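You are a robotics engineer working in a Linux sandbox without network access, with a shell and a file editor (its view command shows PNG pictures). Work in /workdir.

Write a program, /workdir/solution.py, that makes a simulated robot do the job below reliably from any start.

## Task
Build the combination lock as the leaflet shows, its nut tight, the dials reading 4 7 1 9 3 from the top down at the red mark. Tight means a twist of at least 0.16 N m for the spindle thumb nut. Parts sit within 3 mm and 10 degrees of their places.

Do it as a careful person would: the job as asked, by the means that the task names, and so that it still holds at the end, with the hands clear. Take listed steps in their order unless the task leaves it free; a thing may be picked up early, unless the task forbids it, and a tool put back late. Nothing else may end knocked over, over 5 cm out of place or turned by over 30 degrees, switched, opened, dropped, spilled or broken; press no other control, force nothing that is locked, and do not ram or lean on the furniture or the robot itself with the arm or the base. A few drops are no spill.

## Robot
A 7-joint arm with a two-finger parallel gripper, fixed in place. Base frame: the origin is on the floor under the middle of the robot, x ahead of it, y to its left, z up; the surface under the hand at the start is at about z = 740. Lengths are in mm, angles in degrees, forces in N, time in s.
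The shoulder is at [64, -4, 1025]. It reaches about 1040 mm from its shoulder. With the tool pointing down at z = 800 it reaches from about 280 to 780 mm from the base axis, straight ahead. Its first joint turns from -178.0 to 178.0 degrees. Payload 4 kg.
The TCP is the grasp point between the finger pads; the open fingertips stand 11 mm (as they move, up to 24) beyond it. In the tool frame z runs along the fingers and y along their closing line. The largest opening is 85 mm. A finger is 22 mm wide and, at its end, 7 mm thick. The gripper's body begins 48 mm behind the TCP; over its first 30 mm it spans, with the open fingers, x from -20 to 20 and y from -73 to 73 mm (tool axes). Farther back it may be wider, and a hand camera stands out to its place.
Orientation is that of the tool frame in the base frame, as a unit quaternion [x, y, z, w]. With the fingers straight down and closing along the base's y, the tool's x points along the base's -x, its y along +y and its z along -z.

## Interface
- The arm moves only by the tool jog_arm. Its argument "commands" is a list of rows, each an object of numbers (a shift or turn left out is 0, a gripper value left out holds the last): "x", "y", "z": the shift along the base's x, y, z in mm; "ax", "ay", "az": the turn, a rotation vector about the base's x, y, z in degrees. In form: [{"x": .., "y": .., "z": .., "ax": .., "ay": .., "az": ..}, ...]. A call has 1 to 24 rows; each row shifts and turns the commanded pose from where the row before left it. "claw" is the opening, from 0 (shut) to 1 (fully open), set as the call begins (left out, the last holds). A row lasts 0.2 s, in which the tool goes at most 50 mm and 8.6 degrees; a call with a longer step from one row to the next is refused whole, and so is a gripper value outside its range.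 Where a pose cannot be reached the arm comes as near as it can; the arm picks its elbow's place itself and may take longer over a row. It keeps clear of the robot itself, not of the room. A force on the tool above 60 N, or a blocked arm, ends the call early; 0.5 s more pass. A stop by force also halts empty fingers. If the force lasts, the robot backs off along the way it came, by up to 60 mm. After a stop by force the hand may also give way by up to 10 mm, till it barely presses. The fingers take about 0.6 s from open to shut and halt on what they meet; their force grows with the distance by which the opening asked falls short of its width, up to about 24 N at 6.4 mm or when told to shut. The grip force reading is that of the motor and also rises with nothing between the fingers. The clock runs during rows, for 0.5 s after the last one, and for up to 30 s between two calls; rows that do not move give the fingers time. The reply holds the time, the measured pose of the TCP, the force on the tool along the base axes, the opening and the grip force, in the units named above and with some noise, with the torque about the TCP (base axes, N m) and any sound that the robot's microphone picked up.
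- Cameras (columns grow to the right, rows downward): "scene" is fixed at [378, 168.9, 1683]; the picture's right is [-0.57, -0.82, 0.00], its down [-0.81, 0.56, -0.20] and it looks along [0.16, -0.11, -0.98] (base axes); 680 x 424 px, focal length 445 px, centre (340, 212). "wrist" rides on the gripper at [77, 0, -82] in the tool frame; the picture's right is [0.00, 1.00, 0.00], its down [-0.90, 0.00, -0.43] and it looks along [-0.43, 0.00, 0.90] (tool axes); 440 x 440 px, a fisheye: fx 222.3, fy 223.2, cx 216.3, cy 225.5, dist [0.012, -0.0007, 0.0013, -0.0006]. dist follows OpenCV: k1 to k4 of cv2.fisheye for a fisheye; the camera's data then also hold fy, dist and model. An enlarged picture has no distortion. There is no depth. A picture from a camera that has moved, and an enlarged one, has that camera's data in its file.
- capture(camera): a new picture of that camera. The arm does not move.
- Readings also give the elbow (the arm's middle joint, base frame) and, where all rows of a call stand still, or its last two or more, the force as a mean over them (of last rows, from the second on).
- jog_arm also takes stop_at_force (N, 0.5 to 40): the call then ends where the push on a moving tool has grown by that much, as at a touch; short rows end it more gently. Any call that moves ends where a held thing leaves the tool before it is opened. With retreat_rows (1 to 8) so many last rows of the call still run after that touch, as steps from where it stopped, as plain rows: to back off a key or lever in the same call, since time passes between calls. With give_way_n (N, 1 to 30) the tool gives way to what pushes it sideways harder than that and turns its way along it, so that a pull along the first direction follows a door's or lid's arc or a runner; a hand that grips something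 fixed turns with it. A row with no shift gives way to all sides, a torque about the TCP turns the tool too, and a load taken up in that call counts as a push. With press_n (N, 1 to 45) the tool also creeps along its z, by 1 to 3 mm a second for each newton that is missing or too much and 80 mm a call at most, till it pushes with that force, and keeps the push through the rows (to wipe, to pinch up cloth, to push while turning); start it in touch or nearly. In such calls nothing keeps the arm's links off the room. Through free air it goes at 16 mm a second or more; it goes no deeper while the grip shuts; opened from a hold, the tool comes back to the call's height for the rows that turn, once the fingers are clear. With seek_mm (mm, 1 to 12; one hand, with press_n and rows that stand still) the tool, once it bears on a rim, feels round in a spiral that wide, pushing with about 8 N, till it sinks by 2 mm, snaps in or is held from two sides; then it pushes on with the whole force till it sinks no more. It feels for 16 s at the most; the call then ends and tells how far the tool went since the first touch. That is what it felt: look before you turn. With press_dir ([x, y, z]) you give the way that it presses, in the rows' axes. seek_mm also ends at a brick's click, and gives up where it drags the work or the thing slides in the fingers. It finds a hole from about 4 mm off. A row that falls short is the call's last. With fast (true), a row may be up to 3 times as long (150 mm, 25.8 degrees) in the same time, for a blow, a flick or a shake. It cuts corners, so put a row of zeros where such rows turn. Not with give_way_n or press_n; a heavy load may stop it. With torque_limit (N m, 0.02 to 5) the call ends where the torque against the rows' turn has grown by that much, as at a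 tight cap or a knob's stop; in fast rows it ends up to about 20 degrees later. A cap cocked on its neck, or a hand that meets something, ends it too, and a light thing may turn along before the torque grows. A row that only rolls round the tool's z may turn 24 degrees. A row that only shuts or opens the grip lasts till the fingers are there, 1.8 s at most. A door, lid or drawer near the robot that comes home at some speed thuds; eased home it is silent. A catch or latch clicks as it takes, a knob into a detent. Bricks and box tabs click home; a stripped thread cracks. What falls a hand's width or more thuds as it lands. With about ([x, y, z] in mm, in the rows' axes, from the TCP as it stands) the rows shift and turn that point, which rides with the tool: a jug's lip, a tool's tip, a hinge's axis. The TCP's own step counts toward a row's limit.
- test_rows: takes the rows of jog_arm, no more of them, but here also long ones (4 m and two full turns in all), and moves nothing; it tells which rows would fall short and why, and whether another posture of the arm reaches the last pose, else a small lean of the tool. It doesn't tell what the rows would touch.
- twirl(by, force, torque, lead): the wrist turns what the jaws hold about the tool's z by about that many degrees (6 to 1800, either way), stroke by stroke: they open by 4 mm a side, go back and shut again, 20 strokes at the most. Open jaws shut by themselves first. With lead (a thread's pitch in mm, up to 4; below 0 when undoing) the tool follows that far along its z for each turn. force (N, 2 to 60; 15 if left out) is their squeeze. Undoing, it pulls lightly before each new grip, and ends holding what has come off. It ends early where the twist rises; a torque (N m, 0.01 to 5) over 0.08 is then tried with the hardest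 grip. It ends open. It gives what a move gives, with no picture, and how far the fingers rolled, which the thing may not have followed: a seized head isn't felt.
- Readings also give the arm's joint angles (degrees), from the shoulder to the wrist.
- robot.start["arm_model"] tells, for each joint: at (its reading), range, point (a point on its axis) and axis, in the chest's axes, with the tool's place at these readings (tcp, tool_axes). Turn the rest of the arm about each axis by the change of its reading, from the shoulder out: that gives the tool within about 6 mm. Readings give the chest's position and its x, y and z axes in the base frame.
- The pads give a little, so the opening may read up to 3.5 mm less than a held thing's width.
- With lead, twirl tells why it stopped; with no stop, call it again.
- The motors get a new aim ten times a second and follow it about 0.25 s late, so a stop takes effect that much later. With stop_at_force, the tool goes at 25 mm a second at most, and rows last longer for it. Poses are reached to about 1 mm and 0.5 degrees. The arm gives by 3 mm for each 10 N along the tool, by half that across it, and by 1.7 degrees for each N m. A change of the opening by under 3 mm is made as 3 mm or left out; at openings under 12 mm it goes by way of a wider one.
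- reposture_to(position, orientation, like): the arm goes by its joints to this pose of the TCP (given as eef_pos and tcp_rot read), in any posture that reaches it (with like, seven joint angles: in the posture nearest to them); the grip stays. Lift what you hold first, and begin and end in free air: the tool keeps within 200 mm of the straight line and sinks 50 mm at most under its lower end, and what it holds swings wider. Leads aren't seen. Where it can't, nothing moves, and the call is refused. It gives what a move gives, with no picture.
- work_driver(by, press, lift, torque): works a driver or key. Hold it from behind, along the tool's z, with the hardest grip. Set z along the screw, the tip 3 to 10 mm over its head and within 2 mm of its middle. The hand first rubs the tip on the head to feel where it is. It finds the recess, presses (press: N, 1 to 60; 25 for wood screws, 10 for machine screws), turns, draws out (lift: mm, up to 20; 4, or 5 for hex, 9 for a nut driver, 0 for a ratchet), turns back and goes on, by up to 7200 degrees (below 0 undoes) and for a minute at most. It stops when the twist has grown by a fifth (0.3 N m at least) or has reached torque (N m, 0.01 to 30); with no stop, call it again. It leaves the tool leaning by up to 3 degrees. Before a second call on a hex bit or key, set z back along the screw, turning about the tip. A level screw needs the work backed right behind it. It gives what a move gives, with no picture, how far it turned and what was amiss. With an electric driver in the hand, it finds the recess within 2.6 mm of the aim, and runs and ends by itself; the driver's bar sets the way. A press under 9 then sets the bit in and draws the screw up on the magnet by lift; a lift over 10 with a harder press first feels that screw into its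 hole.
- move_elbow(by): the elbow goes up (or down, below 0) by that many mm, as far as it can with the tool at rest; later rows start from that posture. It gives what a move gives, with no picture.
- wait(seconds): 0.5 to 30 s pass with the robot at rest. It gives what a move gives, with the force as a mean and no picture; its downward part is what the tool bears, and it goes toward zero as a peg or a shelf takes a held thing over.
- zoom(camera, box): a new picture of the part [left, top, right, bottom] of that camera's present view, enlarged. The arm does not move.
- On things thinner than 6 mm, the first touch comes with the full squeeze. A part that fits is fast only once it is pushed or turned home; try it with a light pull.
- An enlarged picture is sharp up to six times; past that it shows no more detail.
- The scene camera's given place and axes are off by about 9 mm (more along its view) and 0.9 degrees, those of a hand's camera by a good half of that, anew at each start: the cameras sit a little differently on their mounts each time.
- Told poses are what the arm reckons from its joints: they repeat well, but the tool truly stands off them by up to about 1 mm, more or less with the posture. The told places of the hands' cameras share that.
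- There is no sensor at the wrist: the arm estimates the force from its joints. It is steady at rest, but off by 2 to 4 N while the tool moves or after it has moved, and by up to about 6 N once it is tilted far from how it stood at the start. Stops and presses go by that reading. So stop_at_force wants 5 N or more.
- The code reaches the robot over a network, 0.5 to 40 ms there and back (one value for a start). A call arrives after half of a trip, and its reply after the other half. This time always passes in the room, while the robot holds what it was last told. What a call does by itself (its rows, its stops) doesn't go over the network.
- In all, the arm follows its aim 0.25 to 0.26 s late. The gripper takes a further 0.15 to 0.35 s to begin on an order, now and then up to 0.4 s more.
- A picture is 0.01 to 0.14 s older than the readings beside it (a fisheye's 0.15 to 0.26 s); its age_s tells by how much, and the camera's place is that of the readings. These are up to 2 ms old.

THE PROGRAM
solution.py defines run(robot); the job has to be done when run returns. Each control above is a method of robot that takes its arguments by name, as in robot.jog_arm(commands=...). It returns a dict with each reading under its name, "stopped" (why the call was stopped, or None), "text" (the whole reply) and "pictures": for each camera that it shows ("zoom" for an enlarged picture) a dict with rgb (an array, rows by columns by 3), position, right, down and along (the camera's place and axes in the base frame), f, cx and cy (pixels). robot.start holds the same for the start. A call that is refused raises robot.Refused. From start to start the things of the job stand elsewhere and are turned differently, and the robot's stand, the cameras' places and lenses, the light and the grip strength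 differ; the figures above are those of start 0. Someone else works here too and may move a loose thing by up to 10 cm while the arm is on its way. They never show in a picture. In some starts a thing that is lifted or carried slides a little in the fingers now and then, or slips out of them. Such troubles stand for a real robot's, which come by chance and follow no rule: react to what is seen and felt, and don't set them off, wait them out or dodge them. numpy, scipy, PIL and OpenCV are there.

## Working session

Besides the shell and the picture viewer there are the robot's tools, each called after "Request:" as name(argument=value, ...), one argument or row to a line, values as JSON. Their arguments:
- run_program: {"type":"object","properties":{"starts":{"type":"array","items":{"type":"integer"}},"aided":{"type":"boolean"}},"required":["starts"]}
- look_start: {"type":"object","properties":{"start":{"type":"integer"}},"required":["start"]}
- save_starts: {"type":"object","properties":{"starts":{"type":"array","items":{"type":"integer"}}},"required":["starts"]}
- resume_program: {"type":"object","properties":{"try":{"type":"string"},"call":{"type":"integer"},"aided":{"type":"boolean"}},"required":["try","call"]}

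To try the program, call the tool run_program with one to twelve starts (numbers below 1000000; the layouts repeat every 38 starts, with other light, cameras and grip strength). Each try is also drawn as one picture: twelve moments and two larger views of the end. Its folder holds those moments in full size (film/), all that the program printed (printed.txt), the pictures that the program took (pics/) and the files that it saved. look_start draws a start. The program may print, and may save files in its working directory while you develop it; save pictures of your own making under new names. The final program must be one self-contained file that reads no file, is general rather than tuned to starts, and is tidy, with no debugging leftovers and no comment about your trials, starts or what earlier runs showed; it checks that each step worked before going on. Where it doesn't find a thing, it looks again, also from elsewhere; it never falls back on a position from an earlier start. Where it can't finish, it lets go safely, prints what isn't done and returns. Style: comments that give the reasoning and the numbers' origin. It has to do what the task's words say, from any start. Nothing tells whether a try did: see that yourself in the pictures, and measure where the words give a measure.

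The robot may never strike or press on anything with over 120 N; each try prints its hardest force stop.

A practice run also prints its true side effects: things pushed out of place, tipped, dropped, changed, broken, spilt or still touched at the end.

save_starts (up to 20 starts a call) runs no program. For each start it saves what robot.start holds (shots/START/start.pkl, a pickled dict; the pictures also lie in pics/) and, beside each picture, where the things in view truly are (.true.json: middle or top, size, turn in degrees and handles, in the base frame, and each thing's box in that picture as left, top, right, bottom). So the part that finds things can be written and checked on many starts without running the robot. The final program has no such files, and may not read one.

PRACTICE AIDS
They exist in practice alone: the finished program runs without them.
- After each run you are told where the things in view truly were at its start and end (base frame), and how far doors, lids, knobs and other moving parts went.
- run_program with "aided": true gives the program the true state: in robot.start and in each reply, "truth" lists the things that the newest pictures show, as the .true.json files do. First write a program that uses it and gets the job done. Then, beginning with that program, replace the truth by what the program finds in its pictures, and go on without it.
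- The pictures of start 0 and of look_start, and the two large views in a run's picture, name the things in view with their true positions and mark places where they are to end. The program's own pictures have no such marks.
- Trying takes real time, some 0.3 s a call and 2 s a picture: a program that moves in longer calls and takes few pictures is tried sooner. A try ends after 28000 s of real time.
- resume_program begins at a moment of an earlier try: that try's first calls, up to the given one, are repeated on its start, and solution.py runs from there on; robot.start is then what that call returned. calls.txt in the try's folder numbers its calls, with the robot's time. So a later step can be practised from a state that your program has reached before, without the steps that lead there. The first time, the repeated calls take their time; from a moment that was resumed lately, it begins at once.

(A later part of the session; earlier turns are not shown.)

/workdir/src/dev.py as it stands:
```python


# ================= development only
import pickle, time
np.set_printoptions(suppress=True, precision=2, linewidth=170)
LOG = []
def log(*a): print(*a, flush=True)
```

```bash
cd /workdir && ls && wc -l src/*.py && cat mk.sh && cat src/a_head.py
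```

```text
M5.pkl
ba.py
d5.pkl
d6.pkl
devh.py
devrun.py
digits.pkl
dm.py
e1.py
e10.py
e11.py
e2.py
e3.py
e4.py
e5.py
e6.py
e7.py
e8.py
e9.py
lib0.py
m1.py
m2.py
m3.py
mk.sh
mont.py
off.py
pics
runs
shots
show.sh
solution.py
src
start0
t1.py
t2.py
t3.py
t4.py
t5.py
t6.py
t7.py
t8.py
vis0.py
x5.pkl
x5b.pkl
  107 src/a_head.py
  392 src/b_vision.py
  292 src/c_arm.py
  593 src/d_job.py
    7 src/dev.py
 1391 total
cat src/a_head.py src/b_vision.py src/c_arm.py src/d_job.py src/dev.py $1 > solution.py
"""Builds the combination lock: five times a core and a dial, then the end collar and the thumb nut.

The hand camera is first calibrated on the spindle. Every part is then measured by fitting its
outline to the edges of an enlarged picture: where it lies, how it sits in the fingers, and how it
sits on the spindle afterwards. A part that can't go straight from where it lies to the spindle
(too far out, tilted, wrong side up) is first laid flat on a free spot of the board.

Lengths are in mm and angles in degrees. Poses are 4 x 4 matrices, in the base frame unless named
otherwise. A part's frame has its origin in the part's middle, z along the bore and x toward the
keyway (for a dial: toward the digit 0). The spindle's frame has its origin on the tip, z up and x
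toward the key and the red mark.
"""
from collections import namedtuple
from itertools import islice, product

import cv2
import numpy as np
from numpy.linalg import inv, norm
from scipy.spatial.transform import Rotation

CODE = (4, 7, 1, 9, 3)      # from the top down
TABLE_Z = 740.0             # as told; only a first guess, the spindle's height is measured

# Sizes of the kit, measured in hand-camera pictures. radius: of the body; face and hole: outer and
# inner edge of the flat face; span: how far lugs, knurl or shackle stand out from the axis.
Kind = namedtuple("Kind", "name count radius height face hole span")
CORE = Kind("core", 5, 10.6, 10.0, 10.6, 6.45, 12.6)
DIAL = Kind("dial", 5, 17.0, 9.6, 17.0, 13.0, 17.0)
COLLAR = Kind("collar", 1, 17.0, 14.0, 17.0, 6.4, 34.0)
NUT = Kind("nut", 1, 14.0, 13.0, 13.15, 4.95, 14.0)
KINDS = (CORE, DIAL, COLLAR, NUT)
KEYWAY_END, KEYWAY_HALF = 8.65, 2.25    # the keyway's radial end and half width
BAND_HALF = 4.3                         # half the height of a dial's white band
SHACKLE_X, SHACKLE_R = -22.0, 12.0      # middle and outer radius of the collar's loop

# The spindle and what it stands on; heights count from the tip.
TIP_R, SHAFT_R, FOOT_R = 3.0, 6.0, 17.0
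SHOULDER_Z, SEAT_Z, BLOCK_Z, BOARD_Z, UNDER_Z = -13.0, -75.0, -97.0, -121.0, -132.0
BLOCK_HALF = (44.7, 54.7)
BOARD_HALF = (150.0, 320.0)
LEVEL = 10.0                # a core with its dial takes this much of the spindle
PITCH = 1.25                # M8 thread
THREAD_START_Z, THREAD_END_Z = -2.2, -10.0      # the nut's underside as it first bears, and when it is down

# The dials' digits 0 to 9, as 15 rows of 8 pixels of 0.5 mm; a row is one byte.
GLYPHS = ("107c7eeeeeeeeeeeeeeeeeeefe7e18", "0c1c7c7c1c1c1c1c1c1c1c1c1c1c1c", "1c7e7e77e7e70e0e1c3838707fff7e",
          "387efeee0e1e1c1e0eeeeeeefe7c38", "1e3e3e3e3e7e6e6e6eeeffff0e0e0e", "1e7e7e60687e7e660666e6ee7e7e18",
          "007e7e66e6e0fefefee6e6ee7e7e18", "7efe7e0e0e1c1c1c38383878707070", "187e7eeee67e7e7eeee6e6ee7e7c18",
          "187e7ee6e6e6ee7e7e0666ee7e7e18")


# ---------------------------------------------------------------------------------- poses

def pose(position=(0, 0, 0), turn=(0, 0, 0)):
    """A pose from a position and a rotation vector."""
    result = np.eye(4)
    result[:3, :3] = Rotation.from_rotvec(turn, degrees=True).as_matrix()
    result[:3, 3] = position
    return result


def spin(angle):
    return pose(turn=(0, 0, angle))


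def shift(x=0.0, y=0.0, z=0.0):
    return pose((x, y, z))


def apply(frame, points):
    return np.asarray(points) @ frame[:3, :3].T + frame[:3, 3]


def unit(vector):
    return np.asarray(vector) / (norm(vector, axis=-1, keepdims=True) + 1e-12)


def wrap(angle):
    return (angle + 180.0) % 360.0 - 180.0


def heading(vector):
    return np.degrees(np.arctan2(vector[1], vector[0]))


def angle_between(a, b):
    return np.degrees(np.arccos(np.clip(unit(a) @ unit(b), -1, 1)))


def turn_between(a, b):
    """Rotation vector, in base axes, that takes pose a to pose b."""
    return Rotation.from_matrix(b[:3, :3] @ a[:3, :3].T).as_rotvec(degrees=True)


def swing(a, b):
    """Shortest rotation vector that takes direction a to direction b."""
    return unit(np.cross(a, b)) * angle_between(a, b)


def leaning(amount, toward):
    """Rotation vector that tips the upward direction by `amount` toward a heading."""
    return amount * np.array([-np.sin(np.radians(toward)), np.cos(np.radians(toward)), 0.0])


UP = np.array([0.0, 0.0, 1.0])
FLIP = pose(turn=(180, 0, 0))   # tool straight down, its camera on the +x side; or a part turned over
```

```bash
cd /workdir && cat src/b_vision.py
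```

```text
# ---------------------------------------------------------------------------------- outlines
# An outline is an array with a row (point, tangent) for each bit of edge that an eye can see.

def arc(radius, z, count, start=0.0, end=360.0, x=0.0):
    a = np.radians(start + (end - start) * (np.arange(count) + 0.5) / count)
    return np.c_[x + radius * np.cos(a), radius * np.sin(a), np.full(count, z), -np.sin(a), np.cos(a), 0 * a]


def line(a, b, count):
    a, b = np.array(a, float), np.array(b, float)
    along = (np.arange(count)[:, None] + 0.5) / count
    return np.c_[a + along * (b - a), np.tile(unit(b - a), (count, 1))]


def rectangle(half, z, count):
    corners = [(half[0] * i, half[1] * j, z) for i, j in ((1, 1), (-1, 1), (-1, -1), (1, -1))]
    return np.vstack([line(corners[k - 1], corners[k], count) for k in range(4)])


def facing(eye, radius):
    """The range of headings in which a cylinder's wall faces the eye."""
    half = np.degrees(np.arccos(min(0.999, radius / (norm(eye[:2]) + 1e-9))))
    return heading(eye) - half, heading(eye) + half


def flanks(eye, radius, low, high, count):
    """The two straight edges of a cylinder's silhouette."""
    ends = [(radius * np.cos(a), radius * np.sin(a)) for a in np.radians(facing(eye, radius))]
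    return np.vstack([line((*end, low), (*end, high), count) for end in ends])


def behind(points, eye, radius, low, high):
    """Which points a cylinder round the z axis hides from the eye."""
    ray = eye - points[:, :3]
    nearest = -np.sum(points[:, :2] * ray[:, :2], axis=1) / np.sum(ray[:, :2] ** 2, axis=1)
    enter, leave = np.maximum((low - points[:, 2]) / ray[:, 2], 0), (high - points[:, 2]) / ray[:, 2]
    passing = points[:, :2] + np.clip(nearest, enter, leave)[:, None] * ray[:, :2]
    return (norm(passing, axis=1) < radius) & (leave > 0)


def round_outline(kind, eye):
    """The edges of a part that don't change when it turns about its axis."""
    if eye[2] < 0:
        return round_outline(kind, eye * (1, 1, -1)) * (1, 1, -1, 1, 1, -1)
    top = kind.height / 2
    first, last = facing(eye, kind.radius)
    wall = last - first > 100       # seen more steeply, the wall's edges run into each other
    face = eye[2] > 0.2 * norm(eye)     # seen more flatly, the face's edges do
    edges = [arc(kind.hole, top, 32)] if face else []
    if kind is DIAL and wall:
        # On the near side the white band's edges outshine the black rim's.
        edges += [arc(kind.face, top, 30, last, first + 360), arc(kind.radius, BAND_HALF, 24, first, last),
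                  arc(kind.radius, -BAND_HALF, 18, first + 15, last - 15)]
    else:
        edges.append(arc(kind.face, top, 54))
        if wall and (kind is not NUT or not face):      # the nut's knurl mirrors what it stands on
            edges.append(arc(kind.radius, -top, 18, first, last))
    if wall:
        edges.append(flanks(eye, kind.radius, 1 - top, top - 1, 3 if face else 12))
    return np.vstack(edges)


def keyed_outline(kind):
    """The edges that tell how a core or the collar is turned."""
    top, mouth = kind.height / 2, kind.hole - 0.1
    edges = [line((mouth, y, top), (KEYWAY_END - 0.3, y, top), 4) for y in (-KEYWAY_HALF, KEYWAY_HALF)]
    edges.append(line((KEYWAY_END, 0.3 - KEYWAY_HALF, top), (KEYWAY_END, KEYWAY_HALF - 0.3, top), 6))
    if kind is COLLAR:
        edges.append(arc(SHACKLE_R, 0.0, 14, 100, 260, SHACKLE_X))
    return np.vstack(edges)


def spindle_outline(eye, stack=0.0):
    """The block, the spindle's foot, and the shaft above a stack of the given height."""
    top = SEAT_Z + stack
    low = [rectangle(BLOCK_HALF, BLOCK_Z, 14), arc(FOOT_R, BLOCK_Z, 20, *facing(eye, FOOT_R)),
           flanks(eye, FOOT_R, BLOCK_Z, SEAT_Z, 4)]
    if not stack:
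        low.append(arc(FOOT_R, SEAT_Z, 40))
    low = np.vstack(low)
    low = low[~behind(low, eye, KEYWAY_END, top, 0) & ~behind(low, eye, FOOT_R - 0.2, BLOCK_Z, top)]
    edges = [low, arc(TIP_R, 0.0, 24)]
    if top + 10 < SHOULDER_Z:
        edges.append(flanks(eye, SHAFT_R, top + 6, SHOULDER_Z - 1, int((SHOULDER_Z - top) / 5)))
    return np.vstack(edges)


# ---------------------------------------------------------------------------------- pictures

def sample(image, pixels):
    """The image at these places; a pixel's middle lies at half-integer coordinates."""
    pixels = (pixels - 0.5).astype(np.float32)
    return cv2.remap(image, pixels[..., 0], pixels[..., 1], cv2.INTER_LINEAR, borderMode=cv2.BORDER_CONSTANT)


class View:
    """A picture free of distortion, with the camera's pose and the picture's edges."""

    def __init__(self, rgb, camera, focal, centre, valid=None):
        self.rgb, self.camera, self.focal, self.centre = rgb, camera, focal, np.array(centre, float)
        # In logarithms an edge is as strong in shade as in sun; the 20 keeps grain in the blacks down.
        level = cv2.GaussianBlur(np.log(rgb.astype(np.float32) + 20), (0, 0), 1.0)
        self.valid = np.ones(rgb.shape[:2], bool) if valid is None else valid
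        self.dx, self.dy = (cv2.Sobel(level, cv2.CV_32F, i, 1 - i) / 8 * self.valid[..., None] for i in (1, 0))
        xx, yy, xy = (self.dx ** 2).sum(2), (self.dy ** 2).sum(2), (self.dx * self.dy).sum(2)
        self.noise = max(0.006, 2 * float(np.sqrt(np.median((xx + yy)[self.valid]))))
        # Each pixel's edge direction at twice its angle, so that dark-to-light equals light-to-dark.
        # Its length nears 1 for all that stands clear of the noise: shape counts, not contrast.
        self.field = np.dstack([xx - yy, 2 * xy]) / (xx + yy + self.noise ** 2)[..., None]

    @property
    def eye(self):
        return self.camera[:3, 3]

    def pixels(self, points, placed=None):
        """Where base-frame points show; with `placed`, points of a frame placed so in the camera's."""
        local = apply(inv(self.camera) if placed is None else placed, points)
        return local[..., :2] / np.maximum(local[..., 2:], 1e-6) * self.focal + self.centre

    def ray(self, pixel):
        return self.camera[:3, :3] @ unit(np.r_[(np.asarray(pixel) - self.centre) / self.focal, 1.0])

    def at_height(self, pixel, z):
        ray = self.ray(pixel)
        return self.eye + ray * (z - self.eye[2]) / ray[2]

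    def colours(self, points):
        return sample(self.rgb, self.pixels(points)).astype(np.float32)

    def trace(self, outline, placed):
        """An outline's pixels and the picture normals there."""
        pixels = self.pixels(outline[:, :3], placed)
        along = unit(self.pixels(outline[:, :3] + 0.05 * outline[:, 3:], placed) - pixels)
        return pixels, along[:, ::-1] * (1, -1)

    def redrawn(self, point, half, grain, along=None):
        """The surroundings of a point, `grain` mm to the pixel, for a camera turned to look `along`."""
        along = unit(point - self.eye) if along is None else along
        camera = pose(turn=swing(self.camera[:3, 2], along)) @ self.camera
        camera[:3, 3] = self.eye
        local = apply(inv(camera), point)
        size, focal = int(2 * half / grain), local[2] / grain
        centre = size / 2 - local[:2] / local[2] * focal
        grid = np.dstack(np.meshgrid(np.arange(size) + 0.5, np.arange(size) + 0.5))
        source = self.pixels(apply(camera, np.dstack([(grid - centre) / focal, np.ones((size, size))])))
        valid = np.all((source > 4) & (source < np.array(self.rgb.shape[1::-1]) - 4), axis=2)
        smooth = cv2.GaussianBlur(self.rgb, (0, 0), max(0.3, 0.35 * self.focal / focal))
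        valid = cv2.erode(valid.astype(np.uint8), np.ones((5, 5), np.uint8)) > 0
        return View(sample(smooth, source), camera, focal, centre, valid)

    def agreement(self, outline, frame):
        """How well the picture's edges follow an outline: 0 by chance, 1 at best."""
        pixels, normals = self.trace(outline, inv(self.camera) @ frame)
        return float(np.mean(np.sum(sample(self.field, pixels[None])[0] * doubled(normals), axis=1)))

    def agreement_map(self, outline, frame):
        """The agreement for every pixel that the frame's origin could be shifted to."""
        pixels, normals = self.trace(outline, inv(self.camera) @ frame)
        offsets = np.rint(pixels - self.pixels(frame[:3, 3])).astype(int)
        reach = np.abs(offsets).max(axis=0)
        kernel = np.zeros((2 * reach[1] + 1, 2 * reach[0] + 1, 2), np.float32)
        np.add.at(kernel, (offsets[:, 1] + reach[1], offsets[:, 0] + reach[0]), doubled(normals) / len(offsets))
        return sum(cv2.filter2D(self.field[..., k], -1, kernel[..., k], borderType=cv2.BORDER_CONSTANT)
                   for k in range(2))

    def best_shift(self, outline, frame, within):
        """The best agreement within so many mm across the line of sight, and the frame shifted there."""
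        scores = self.agreement_map(outline, frame)
        local = apply(inv(self.camera), frame[:3, 3])
        rows, columns = np.indices(scores.shape) + 0.5
        now = self.pixels(frame[:3, 3])
        scores[np.hypot(columns - now[0], rows - now[1]) > within * self.focal / local[2]] = -1
        best = np.unravel_index(scores.argmax(), scores.shape)
        step = (np.array([columns[best], rows[best]]) - now) * local[2] / self.focal
        return float(scores[best]), shift(*(self.camera[:3, :2] @ step)) @ frame

    def nearest_edges(self, pixels, normals, reach):
        """For each pixel the likeliest edge within `reach` pixels along its normal, and a weight."""
        steps = np.arange(-reach - 1, reach + 1.01, 0.5)
        places = pixels[:, None] + steps[None, :, None] * normals[:, None]
        dx, dy = sample(self.dx, places), sample(self.dy, places)
        nx, ny = normals[:, None, :1], normals[:, None, 1:]
        across, along = norm(dx * nx + dy * ny, axis=2), norm(dx * ny - dy * nx, axis=2)
        before, here, after = across[:, :-2], across[:, 1:-1], across[:, 2:]
        peaks = (here >= before) & (here > after) & (along[:, 1:-1] < 0.5 * here)
        merit = peaks * np.sqrt(here) * np.exp(-(steps[1:-1] / reach) ** 2)
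        best = (np.arange(len(pixels)), merit.argmax(axis=1))
        before, here, after = before[best], here[best], after[best]
        # A parabola through the peak gives the fraction of a step.
        fraction = np.clip(0.5 * (before - after) / np.minimum(before - 2 * here + after, -1e-9), -1, 1)
        offset = steps[1:-1][best[1]] + 0.5 * fraction
        return pixels + offset[:, None] * normals, peaks[best] * here ** 2 / (here ** 2 + 4 * self.noise ** 2)


def doubled(normals):
    return np.c_[normals[:, 0] ** 2 - normals[:, 1] ** 2, 2 * normals[:, 0] * normals[:, 1]]


def fit_edges(views, outline, placed, spread, reaches, guesses=None):
    """Finds the numbers x that lay an outline on the edges of all the views.

    outline(eye) is the model and placed(x, i) its frame in the camera of view i. x starts at zero,
    where it is held as loosely as `spread` says. Edges are sought within each of `reaches` (mm) in
    turn, at first round the frames `guesses` if there are any.
    """
    x, hold = np.zeros(len(spread)), np.diag(1.0 / np.square(spread))
    for turn, reach in enumerate(reaches):
        found = []
        for i, view in enumerate(views):
            frame = guesses[i] if guesses and turn == 0 else placed(x, i)
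            model = outline(inv(frame)[:3, 3])
            pixels, normals = view.trace(model, frame)
            size = max(1.5, reach * view.focal / frame[2, 3])
            targets, weights = view.nearest_edges(pixels, normals, size)
            found.append((model[:, :3], targets, normals, weights, np.full(len(model), size)))
        weights, sizes = (np.concatenate([f[k] for f in found]) for k in (3, 4))

        def misses(y):
            return np.concatenate([np.sum((view.pixels(f[0], placed(y, i)) - f[1]) * f[2], axis=1)
                                   for i, (view, f) in enumerate(zip(views, found))])

        slopes = np.array([(misses(x + 0.01 * step) - misses(x)) / 0.01 for step in np.eye(len(x))]).T
        for slack in (20.0 if guesses and turn == 0 else 1.0, 0.5, 0.25, 0.25):
            miss = misses(x)
            trust = weights / (1 + (miss / (slack * sizes)) ** 2)      # stray edges lose their say
            x = x - np.linalg.solve(slopes.T @ (slopes * trust[:, None]) + hold, slopes.T @ (miss * trust) + hold @ x)
    return x


def fit_frame(views, outline, frame, spread, reaches, guesses=None):
    """Refines a pose; `spread` is for shifts along and turns about its own axes."""
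    starts = [inv(view.camera) @ frame for view in views]
    x = fit_edges(views, outline, lambda y, i: starts[i] @ pose(y[:3], y[3:]), spread, reaches, guesses)
    return frame @ pose(x[:3], x[3:])


def eye_in(view, frame):
    return apply(inv(frame), view.eye)


# ---------------------------------------------------------------------------------- measuring parts

def digit_strip():
    """A dial's whole band unrolled, 1 for ink; a column is one degree and a row 0.25 mm."""
    strip = np.zeros((30, 360), np.float32)
    for digit, glyph in enumerate(GLYPHS):
        bits = np.unpackbits(np.frombuffer(bytes.fromhex(glyph), np.uint8)).reshape(15, 8)
        strip[:, 36 * digit + 11:36 * digit + 25] = cv2.resize(bits.astype(np.float32), (14, 30))
        strip[:, [36 * digit, 36 * digit + 35]] = 0.45     # the rules between the digits
    return cv2.GaussianBlur(np.roll(strip, -18, axis=1), (0, 0), 0.8)


def unrolled_band(view, frame, half):
    """The ink on a dial's band within `half` degrees of the side that faces the camera."""
    a, z = np.meshgrid(np.radians(heading(eye_in(view, frame)) + np.arange(-half, half) + 0.5),
                       np.arange(4.375, -4.4, -0.25))
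    grey = view.colours(apply(frame, np.dstack([DIAL.radius * np.cos(a), DIAL.radius * np.sin(a), z]))).mean(2)
    # The paper's brightness changes round the dial; it is what is left once narrow ink is closed over.
    paper = cv2.morphologyEx(np.percentile(grey, 85, axis=0)[None], cv2.MORPH_CLOSE, np.ones((1, 17), np.uint8))
    return (1 - grey / (cv2.blur(paper, (7, 1)) + 1)).clip(-0.2, 1).astype(np.float32)


def read_dial(view, frame, half=52):
    """The dial's frame with x at its 0 and z up the digits, and how far that reading beats any other."""
    band, strip = unrolled_band(view, frame, half), digit_strip()
    strip = np.hstack([strip, strip[:, :2 * half]])
    scores = np.array([np.max([cv2.matchTemplate(strip, np.ascontiguousarray(ink[row:row + 30]),
                                                 cv2.TM_CCOEFF_NORMED)[0, :360] for row in range(7)], axis=0)
                       for ink in (band, band[::-1, ::-1])])
    over, column = np.unravel_index(scores.argmax(), scores.shape)
    best = scores[over, column]
    scores[over, np.abs(wrap(np.arange(360) - column)) < 18] = -1
    toward_eye = frame @ spin(heading(eye_in(view, frame)))
    return (toward_eye @ FLIP if over else toward_eye) @ spin(-column - half), float(best - scores.max())


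def redness(view, frame, radius, low, high):
    """How red a cylinder's wall and rim are at each whole degree of heading."""
    a, z = np.meshgrid(np.radians(np.arange(360)), np.linspace(low, high, 5))
    points = np.dstack([radius * np.cos(a), radius * np.sin(a), z])
    red, green, blue = np.moveaxis(view.colours(apply(frame, points)), 2, 0)
    # Wood is reddish too, but has far more green than blue; the mark has as little of either.
    share = ((red - green - 2 * np.abs(green - blue)) / (red + 40)).clip(0, None).mean(axis=0)
    return np.convolve(np.tile(share, 3), np.ones(9) / 9, "same")[360:720]


def read_keyway(view, kind, frame):
    """The frame of a core or the collar with x at its keyway, and how far that beats any other turn."""
    if eye_in(view, frame)[2] < 0:
        frame = frame @ FLIP
    model, turns = keyed_outline(kind), np.arange(0, 360, 2)
    scores = np.array([view.agreement(model, frame @ spin(turn)) for turn in turns])
    if kind is COLLAR:      # black in black, its keyway is faint; the red mark lies the same way
        scores += redness(view, frame, kind.radius + 0.2, kind.height / 2 - 1, kind.height / 2)[turns]
    best = turns[scores.argmax()]
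    lead = scores.max() - scores[np.abs(wrap(turns - best)) > 20].max()
    frame = fit_frame([view], lambda _: model[:14], frame @ spin(best), (1e-3,) * 5 + (2,), (0.4, 0.3))
    return frame, float(lead)


# fit: the outline's agreement with the edges; read: whether the turn about the axis is seen, not just as guessed.
Sighting = namedtuple("Sighting", "kind frame fit read")
CLEAR_FIT, FAIR_FIT = 0.72, 0.5


def all_tilts(middle, step):
    """Frames whose axes point every way, about `step` degrees apart."""
    return [pose(middle, leaning(tilt, toward)) for tilt in np.arange(0, 91, step)
            for toward in np.linspace(0, 360, max(1, int(360 / step * np.sin(np.radians(tilt)))), endpoint=False)]


def tilt_of(frame):
    return angle_between(UP, frame[:3, 2])


def measure_part(views, kind, guesses, within, spread=(3, 3, 3, 6, 6)):
    """Finds a part within so many mm of one of the guessed poses."""
    def outline(eye):
        return round_outline(kind, eye)

    middles = np.array([guess[:3, 3] for guess in guesses])
    half = within + kind.radius + 8 + np.ptp(middles, axis=0).max() / 2
    coarse = [view.redrawn(middles.mean(axis=0), half, max(0.4, half / 80)) for view in views]
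    matches = [[view.best_shift(outline(eye_in(view, guess)), guess, within) for view in coarse] for guess in guesses]
    matches.sort(key=lambda match: -sum(score for score, _ in match))
    fit, frame = -1.0, None
    for match in matches[:5]:
        shifted = [inv(view.camera) @ found for view, (_, found) in zip(views, match)]
        fitted = fit_frame(views, outline, match[0][1], (*spread, 1e-3), (1.2, 0.8, 0.5, 0.3, 0.3), shifted)
        score = np.mean([view.agreement(outline(eye_in(view, fitted)), fitted) for view in views])
        if score > fit:
            fit, frame = score, fitted
    read = True
    if kind is not NUT:
        turned, lead = max((read_dial(view, frame) if kind is DIAL else read_keyway(view, kind, frame)
                            for view in views), key=lambda reading: reading[1])
        read = lead > (0.03 if kind is DIAL else 0.25)
        frame = turned if read else frame
    # All parts but the dials are the same both ways up.
    return Sighting(kind, frame @ FLIP if kind is not DIAL and frame[2, 2] < 0 else frame, float(fit), read)


# ---------------------------------------------------------------------------------- finding things

def green(rgb):
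    """The board's green is 1.5 times its red; a colour cast takes greys to 1.15 at the most."""
    red, middle, blue = np.moveaxis(rgb.astype(np.float32), -1, 0)
    return (middle > 1.2 * red + 2) & (middle > 1.05 * blue)


def find_green(view):
    """The middle of the largest green patch, or None if there is none of 100 square cm."""
    mask = cv2.morphologyEx(green(view.rgb).astype(np.uint8), cv2.MORPH_OPEN, np.ones((3, 3), np.uint8))
    count, _, stats, middles = cv2.connectedComponentsWithStats(mask)
    if count < 2:
        return None
    largest = 1 + stats[1:, cv2.CC_STAT_AREA].argmax()
    point = view.at_height(middles[largest], TABLE_Z)
    area = stats[largest, cv2.CC_STAT_AREA] * (norm(point - view.eye) / view.focal) ** 2
    return point if area > 10000 and point[2] < view.eye[2] else None


def find_block(view, place):
    """The best match for the block's top amid green, and the spindle's frame there (or half a turn off)."""
    z = TABLE_Z + BLOCK_Z - UNDER_Z
    middle = np.r_[place[:2], z]
    plan = view.redrawn(middle, 260, 1.5, -UP)
    ring = cv2.circle(np.zeros((141, 141), np.float32), (70, 70), 62, 1, 12)    # 85 to 100 mm: just round the block
    amid_green = cv2.filter2D(green(plan.rgb).astype(np.float32), -1, ring / ring.sum(), borderType=cv2.BORDER_CONSTANT)
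    turns = range(0, 180, 2)
    scores = np.array([plan.agreement_map(rectangle(BLOCK_HALF, 0, 24), pose(middle, (0, 0, turn))) for turn in turns])
    scores *= np.minimum(amid_green / 0.6, 1)
    turn, row, column = np.unravel_index(scores.argmax(), scores.shape)
    top = plan.at_height((column + 0.5, row + 0.5), z)
    return float(scores.max()), pose(top - BLOCK_Z * UP, (0, 0, turns[turn]))


def spot_things(view, place):
    """(score, point) for all small things in a picture from above, whatever their kind, colour or tilt.

    Such a thing has strong edges that run every way; grain and borders run one way only.
    """
    plan = view.redrawn(place, 200, 0.7, -UP)
    xx, yy, xy = (plan.dx ** 2).sum(2), (plan.dy ** 2).sum(2), (plan.dx * plan.dy).sum(2)
    disc = cv2.GaussianBlur(cv2.circle(np.zeros((51, 51), np.float32), (25, 25), 24, 1, -1), (0, 0), 3)     # a dial's size
    total, along, across = (cv2.filter2D(term / (xx + yy + 0.2 ** 2), -1, disc / disc.sum(), borderType=cv2.BORDER_CONSTANT)
                            for term in (xx + yy, xx - yy, 2 * xy))
    scores = total - np.hypot(along, across)
    peaks = (scores > 0.1) & (scores == cv2.dilate(scores, np.ones((31, 31), np.uint8)))
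    return [(float(scores[row, column]), plan.at_height((column + 0.5, row + 0.5), place[2]))
            for row, column in np.argwhere(peaks)]
```

```bash
cd /workdir && cat src/c_arm.py
```

```text
# ---------------------------------------------------------------------------------- the arm

class Trouble(Exception):
    """A step went wrong in a way that a fresh look and another go may mend."""


class Slipped(Trouble):
    """The part has left the fingers."""


class GiveUp(Exception):
    """The job can't be finished."""


WIDE = 85.0         # the largest opening
THINNEST = 17.0     # every part is wider than this, and the spindle with its key is narrower


def tool_pose(position, yaw, lean=(0, 0, 0)):
    """The tool pointing down with its camera toward the heading `yaw`, then leant."""
    return pose(position, lean) @ spin(yaw) @ FLIP


def lean_and_yaw(tool):
    lean = swing(UP, -tool[:3, 2])
    return lean, heading((pose(turn=-lean) @ tool)[:3, 0])


class Arm:
    """Moves the tool and takes pictures with the hand camera."""

    def __init__(self, robot):
        self.robot, self.holding = robot, False
        self.note(robot.start, lost_aim=True)
        model = robot.start["arm_model"]
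        points = np.array(model["point"])
        chest = np.array(robot.start["chest axes"]).T
        self.shoulder = robot.start["chest position"] + chest @ (points[0, 0], points[0, 1], points[1, 2])
        self.upper, self.fore = norm(points[3] - points[1]), norm(points[5] - points[3])
        self.hand = norm(model["tcp"] - points[5])
        # 12 mm short of straight the elbow is still bent by 20 degrees, and forces read well.
        self.stretch = self.upper + self.fore - 12
        self.lens = robot.start["pictures"]["wrist"]
        self.mount = inv(self.tool) @ camera_of(self.lens)

    def note(self, reading, lost_aim=False):
        """Takes in a reply. Rows count from the commanded pose, so that is tracked beside the measured one."""
        self.reading, self.width = reading, reading["grip_width"]
        self.tool = pose(reading["eef_pos"], Rotation.from_quat(reading["tcp_rot"]).as_rotvec(degrees=True))
        if lost_aim:
            self.aim = self.tool
        if self.holding and self.width < THINNEST:
            self.holding = False
            raise Slipped("the part slipped out of the fingers")
        return reading

    def joints(self, tool):
        """The joint angles for a pose with the elbow straight up, or None if it isn't reached with ease."""
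        wrist = tool[:3, 3] - self.hand * tool[:3, 2] - self.shoulder
        far = norm(wrist)
        if not 270 < far < self.stretch + 0.1:      # nearer, the elbow is at its limit of 145 degrees
            return None
        elbow = 180 - np.degrees(np.arccos((self.upper ** 2 + self.fore ** 2 - far ** 2) / (2 * self.upper * self.fore)))
        upper = angle_between(UP, wrist) - np.degrees(np.arcsin(self.fore * np.sin(np.radians(elbow)) / far))
        rest = inv(spin(heading(wrist)) @ pose(turn=(0, upper + elbow, 0))) @ tool
        roll, bend, twist = heading(rest[:2, 2]), angle_between(UP, rest[:3, 2]), heading(rest[2, :2] * (-1, 1))
        return np.array([heading(wrist), upper, 0.0, elbow, -roll, bend, wrap(180 - twist)])

    def reaches(self, tool):
        """Whether the joints keep some 10 degrees off their ends, and the wrist off being straight."""
        joints = self.joints(tool)
        return joints is not None and abs(joints[4]) < 135 and 14 < joints[5] < 108 and abs(joints[6]) < 165

    def drawn_in(self, tool):
        """The pose, moved toward the shoulder as far as it takes to be within the arm's length."""
        wrist = tool[:3, 3] - self.hand * tool[:3, 2] - self.shoulder
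        excess = norm(wrist[:2]) - np.sqrt(max(self.stretch ** 2 - wrist[2] ** 2, 1))
        return shift(*(-max(excess, 0) * unit(wrist[:2]))) @ tool

    def path(self, start, goal, step=40.0, turn=7.5):
        """Poses, one for each row, on a straight way that keeps the last joint within its range."""
        (lean0, yaw0), (lean1, yaw1) = lean_and_yaw(start), lean_and_yaw(goal)
        yaw = wrap(yaw1 - yaw0)
        if abs(yaw) > 8 or norm(goal[:3, 3] - start[:3, 3]) > 60:
            first, last = self.joints(self.drawn_in(start)), self.joints(self.drawn_in(goal))
            if first is not None and last is not None:
                by_joints = last[0] + last[6] - first[0] - first[6]
                yaw = by_joints + wrap(yaw - by_joints)
        way = goal[:3, 3] - start[:3, 3]
        count = int(np.ceil(max(1, norm(way) / step, (abs(yaw) + norm(lean1 - lean0)) / turn)))
        return [tool_pose(start[:3, 3] + t * way, yaw0 + t * yaw, lean0 + t * (lean1 - lean0))
                for t in np.arange(1, count + 1) / count]

    def follow(self, poses, **options):
        """Goes through the poses and comes to rest. Returns False if the arm stopped short."""
        for first in range(0, len(poses), 22):
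            # Two rows of standing still let the arm catch up before the next picture, which is 0.2 s old.
            batch = poses[first:first + 22]
            batch += [batch[-1]] * 2
            rows = [dict(zip(("x", "y", "z", "ax", "ay", "az"), np.r_[b[:3, 3] - a[:3, 3], turn_between(a, b)].tolist()))
                    for a, b in zip([self.aim] + batch, batch)]
            reading = self.robot.jog_arm(commands=rows, **options)
            self.aim = batch[-1]
            self.note(reading, lost_aim=bool(reading["stopped"]))
            if reading["stopped"] and self.holding:     # if the part has left, the fingers need a moment to show it
                self.note(self.robot.wait(seconds=1.0))
            if reading["stopped"] or norm(self.tool[:3, 3] - self.aim[:3, 3]) > 6 or norm(turn_between(self.tool, self.aim)) > 3:
                self.aim = self.tool
                return False
        return True

    def move(self, goal, step=40.0, turn=7.5, **options):
        return self.follow(self.path(self.aim, goal, step, turn), **options)

    def settle(self, goal, within=0.6):
        """Moves there, and again if the tool is left off by more than friction in the joints explains."""
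        for _ in range(3):
            if not self.move(goal):
                raise Trouble("the arm stopped short")
            miss = self.tool[:3, 3] - goal[:3, 3]
            if norm(miss[:2]) < within and abs(miss[2]) < 2 * within:
                return
            self.aim = shift(*(0.7 * miss)) @ self.aim

    def seek(self):
        """Feels round for the way down, with the lightest push that the force reading can hold."""
        self.note(self.robot.jog_arm(commands=[{}] * 3, press_n=7, seek_mm=2.5, press_dir=[0, 0, -1]), lost_aim=True)

    def open(self, width):
        self.holding = False
        if abs(width - self.width) > 2:
            self.follow([self.aim] * 3, claw=min(width / WIDE, 1.0))

    def shut(self):
        self.follow([self.aim] * 4, claw=0.0)
        self.holding = self.width > THINNEST

    def repose(self, goal):
        """Goes by the joints, and ends with the elbow up. Both ends must be in free air."""
        try:
            self.note(self.robot.reposture_to(
                position=goal[:3, 3].tolist(), orientation=Rotation.from_matrix(goal[:3, :3]).as_quat().tolist(),
                like=self.joints(goal).tolist()), lost_aim=True)
        except self.robot.Refused:
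            return False
        return True

    def look(self, point, half):
        """An enlarged picture of what lies within `half` mm of a point."""
        camera = self.tool @ self.mount
        local = apply(inv(camera), point)
        off_axis = np.radians(angle_between(UP, local))
        # A fisheye's radius grows with the angle; its small distortion doesn't matter for aiming.
        middle = np.array([self.lens["cx"], self.lens["cy"]]) + self.lens["f"] * off_axis * unit(local[:2])
        size = self.lens["f"] * np.arctan(half / norm(local))
        middle = np.clip(middle, size, np.array(self.lens["rgb"].shape[1::-1]) - size)
        picture = self.robot.zoom(camera="wrist", box=np.r_[middle - size, middle + size].tolist())["pictures"]["zoom"]
        return View(picture["rgb"], camera, picture["f"], (picture["cx"], picture["cy"]))


def camera_of(picture):
    axes = Rotation.from_matrix(np.c_[picture["right"], picture["down"], picture["along"]])
    return pose(picture["position"], axes.as_rotvec(degrees=True))


# ---------------------------------------------------------------------------------- keeping clear

def fingertips(width):
    """How far the fingertips stand beyond the TCP; found by touching down at these openings."""
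    return float(np.interp(width, (0, 21, 32, 39, 47, 59, 85), (23.9, 24.1, 23.5, 22.9, 21.6, 19.3, 11.0)))


PALM = 48.0     # the gripper's body begins this far behind the TCP
PAD = 11.0      # half a finger's width


def box_points(x, y, z, gap):
    """Points all over a box's faces, at most `gap` apart."""
    axes = [np.linspace(low, high, int(np.ceil(abs(high - low) / gap)) + 1) for low, high in (x, y, z)]
    grid = np.stack(np.meshgrid(*axes, indexing="ij"), axis=-1)
    skin = np.ones(grid.shape[:3], bool)
    skin[1:-1, 1:-1, 1:-1] = False
    return grid[skin]


# The hand behind the fingers in tool axes, from side views of it, with some 4 mm to spare:
# body, cable box, camera, camera housing, and the round coupling and wrist.
HAND = np.vstack([box_points((-22, 22), (-75, 75), (-PALM, -90), 12), box_points((-64, -35), (-24, 24), (-81, -134), 12),
                  box_points((40, 108), (-19, 19), (-72, -122), 12), box_points((40, 85), (-52, 52), (-110, -172), 18)]
                 + [arc(42 if z > -130 else 52, z, 20)[:, :3] for z in (-76, -100, -130, -160, -200, -250, -310, -360)])


def hand_points(width):
    """Points all over the hand at this opening: pad, the finger's thicker root and its links, on each side."""
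    tip, gap = fingertips(width), width / 2
    finger = np.vstack([box_points((-PAD, PAD), (gap, gap + 7.5), (tip, tip - 8), 5.5),
                        box_points((-PAD, PAD), (gap, gap + 14), (tip - 10, tip - 36), 9),
                        box_points((-20, 20), (gap + 4, 74), (tip - 38, -PALM), 12)])
    return np.vstack([finger, finger * (1, -1, 1), HAND])


def box_distance(points, low, high):
    outside = np.maximum(np.array(low) - points, points - high)
    return norm(outside.clip(0, None), axis=1) + outside.max(axis=1).clip(None, 0)


def post_distance(points, middle, radius, top):
    return np.maximum(norm(points[:, :2] - middle[:2], axis=1) - radius, points[:, 2] - top)


class Part:
    """A loose part, where it was last seen."""

    def __init__(self, kind, frame):
        self.kind, self.frame, self.failures = kind, frame, 0

    @property
    def middle(self):
        return self.frame[:3, 3]


def half_height(kind, frame):
    """How far a part in this pose reaches above and below its middle."""
    upright = min(abs(frame[2, 2]), 1.0)
    return upright * kind.height / 2 + np.sqrt(1 - upright ** 2) * kind.radius


class Room:
    """What has been found on the table, and whether the hand keeps clear of it."""

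    def __init__(self, spindle):
        self.spindle = spindle
        self.stack = 0.0                # how high the spindle is filled
        self.parts = []
        self.leaflet = BOARD_HALF[0]    # x of its foot in the board's frame; till it is seen, as near as it could be

    @property
    def board(self):
        """The board's frame: on its top, x along its short side, away from the robot."""
        return self.spindle @ shift(z=BOARD_Z) @ spin(0 if self.spindle[:2, 0] @ self.spindle[:2, 3] > 0 else 180)

    @property
    def floors(self):
        """The heights that a part may lie on: table, board and block."""
        return self.spindle[2, 3] + np.array([UNDER_Z, BOARD_Z, BLOCK_Z])

    @property
    def cruise(self):
        """A TCP height at which the fingertips and a held part pass 20 mm over the spindle."""
        return self.spindle[2, 3] + 55

    def off_axis(self, point):
        return norm(point[:2] - self.spindle[:2, 3])

    def lies_flat(self, kind, frame):
        """Whether a measured pose is, within its errors, that of a part lying on a face."""
        return abs(frame[2, 2]) > np.cos(np.radians(5)) and np.abs(frame[2, 3] - kind.height / 2 - self.floors).min() < 3

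    def laid(self, kind, frame, eye):
        """A measured pose, made exact if the part lies flat: one view tells the distance worst."""
        if not self.lies_flat(kind, frame):
            return frame
        z = min(self.floors + kind.height / 2, key=lambda z: abs(z - frame[2, 3]))
        exact = pose(turn=swing(frame[:3, 2], np.sign(frame[2, 2]) * UP)) @ frame
        exact[:3, 3] = eye + (frame[:3, 3] - eye) * (z - eye[2]) / (frame[2, 3] - eye[2])
        return exact

    def hidden(self, point, eye):
        """Whether the spindle, with all that may be on it, stands between the eye and a part there."""
        point, eye = apply(inv(self.spindle), [point, eye])
        return bool(behind(point[None], eye, FOOT_R + 12, UNDER_Z, SEAT_Z + self.stack)[0]
                    or behind(point[None], eye, SHAFT_R + 10, UNDER_Z, 0)[0])

    def clearance(self, points, ignore=None, spindle=True):
        """The least distance of the points from all things, but for one part; below 0 if inside."""
        on_board, on_spindle = apply(inv(self.board), points), apply(inv(self.spindle), points)
        above_table = points[:, 2] - self.floors[0]
        # The leaflet leans back by about 33 degrees; 27 is taken, to be safe.
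        gaps = [above_table, (self.leaflet - on_board[:, 0]) * 0.89 + above_table * 0.45,
                box_distance(on_board, (-BOARD_HALF[0], -BOARD_HALF[1], -50), (*BOARD_HALF, 0)),
                box_distance(on_spindle, (-BLOCK_HALF[0] - 1, -BLOCK_HALF[1] - 1, UNDER_Z), (*np.add(BLOCK_HALF, 1), BLOCK_Z)),
                box_distance(on_spindle, (-12, 0, UNDER_Z), (12, BLOCK_HALF[1] + 19, BLOCK_Z))]     # the block's knob
        if spindle:     # kept off more widely, as the hand's points are up to 12 mm apart
            loop = np.array([SHACKLE_X, 0])
            gaps += [post_distance(on_spindle, np.zeros(2), 14, 4),
                     post_distance(on_spindle, np.zeros(2), FOOT_R + 5, SEAT_Z + self.stack + 3),
                     post_distance(on_spindle, loop, SHACKLE_R + 5, SEAT_Z + (self.stack if self.stack > 5 * LEVEL else 0))]
        gaps += [post_distance(points, part.middle, part.kind.span + 1, part.middle[2] + half_height(part.kind, part.frame) + 1)
                 for part in self.parts if part is not ignore]
        return min(gap.min() for gap in gaps)
```

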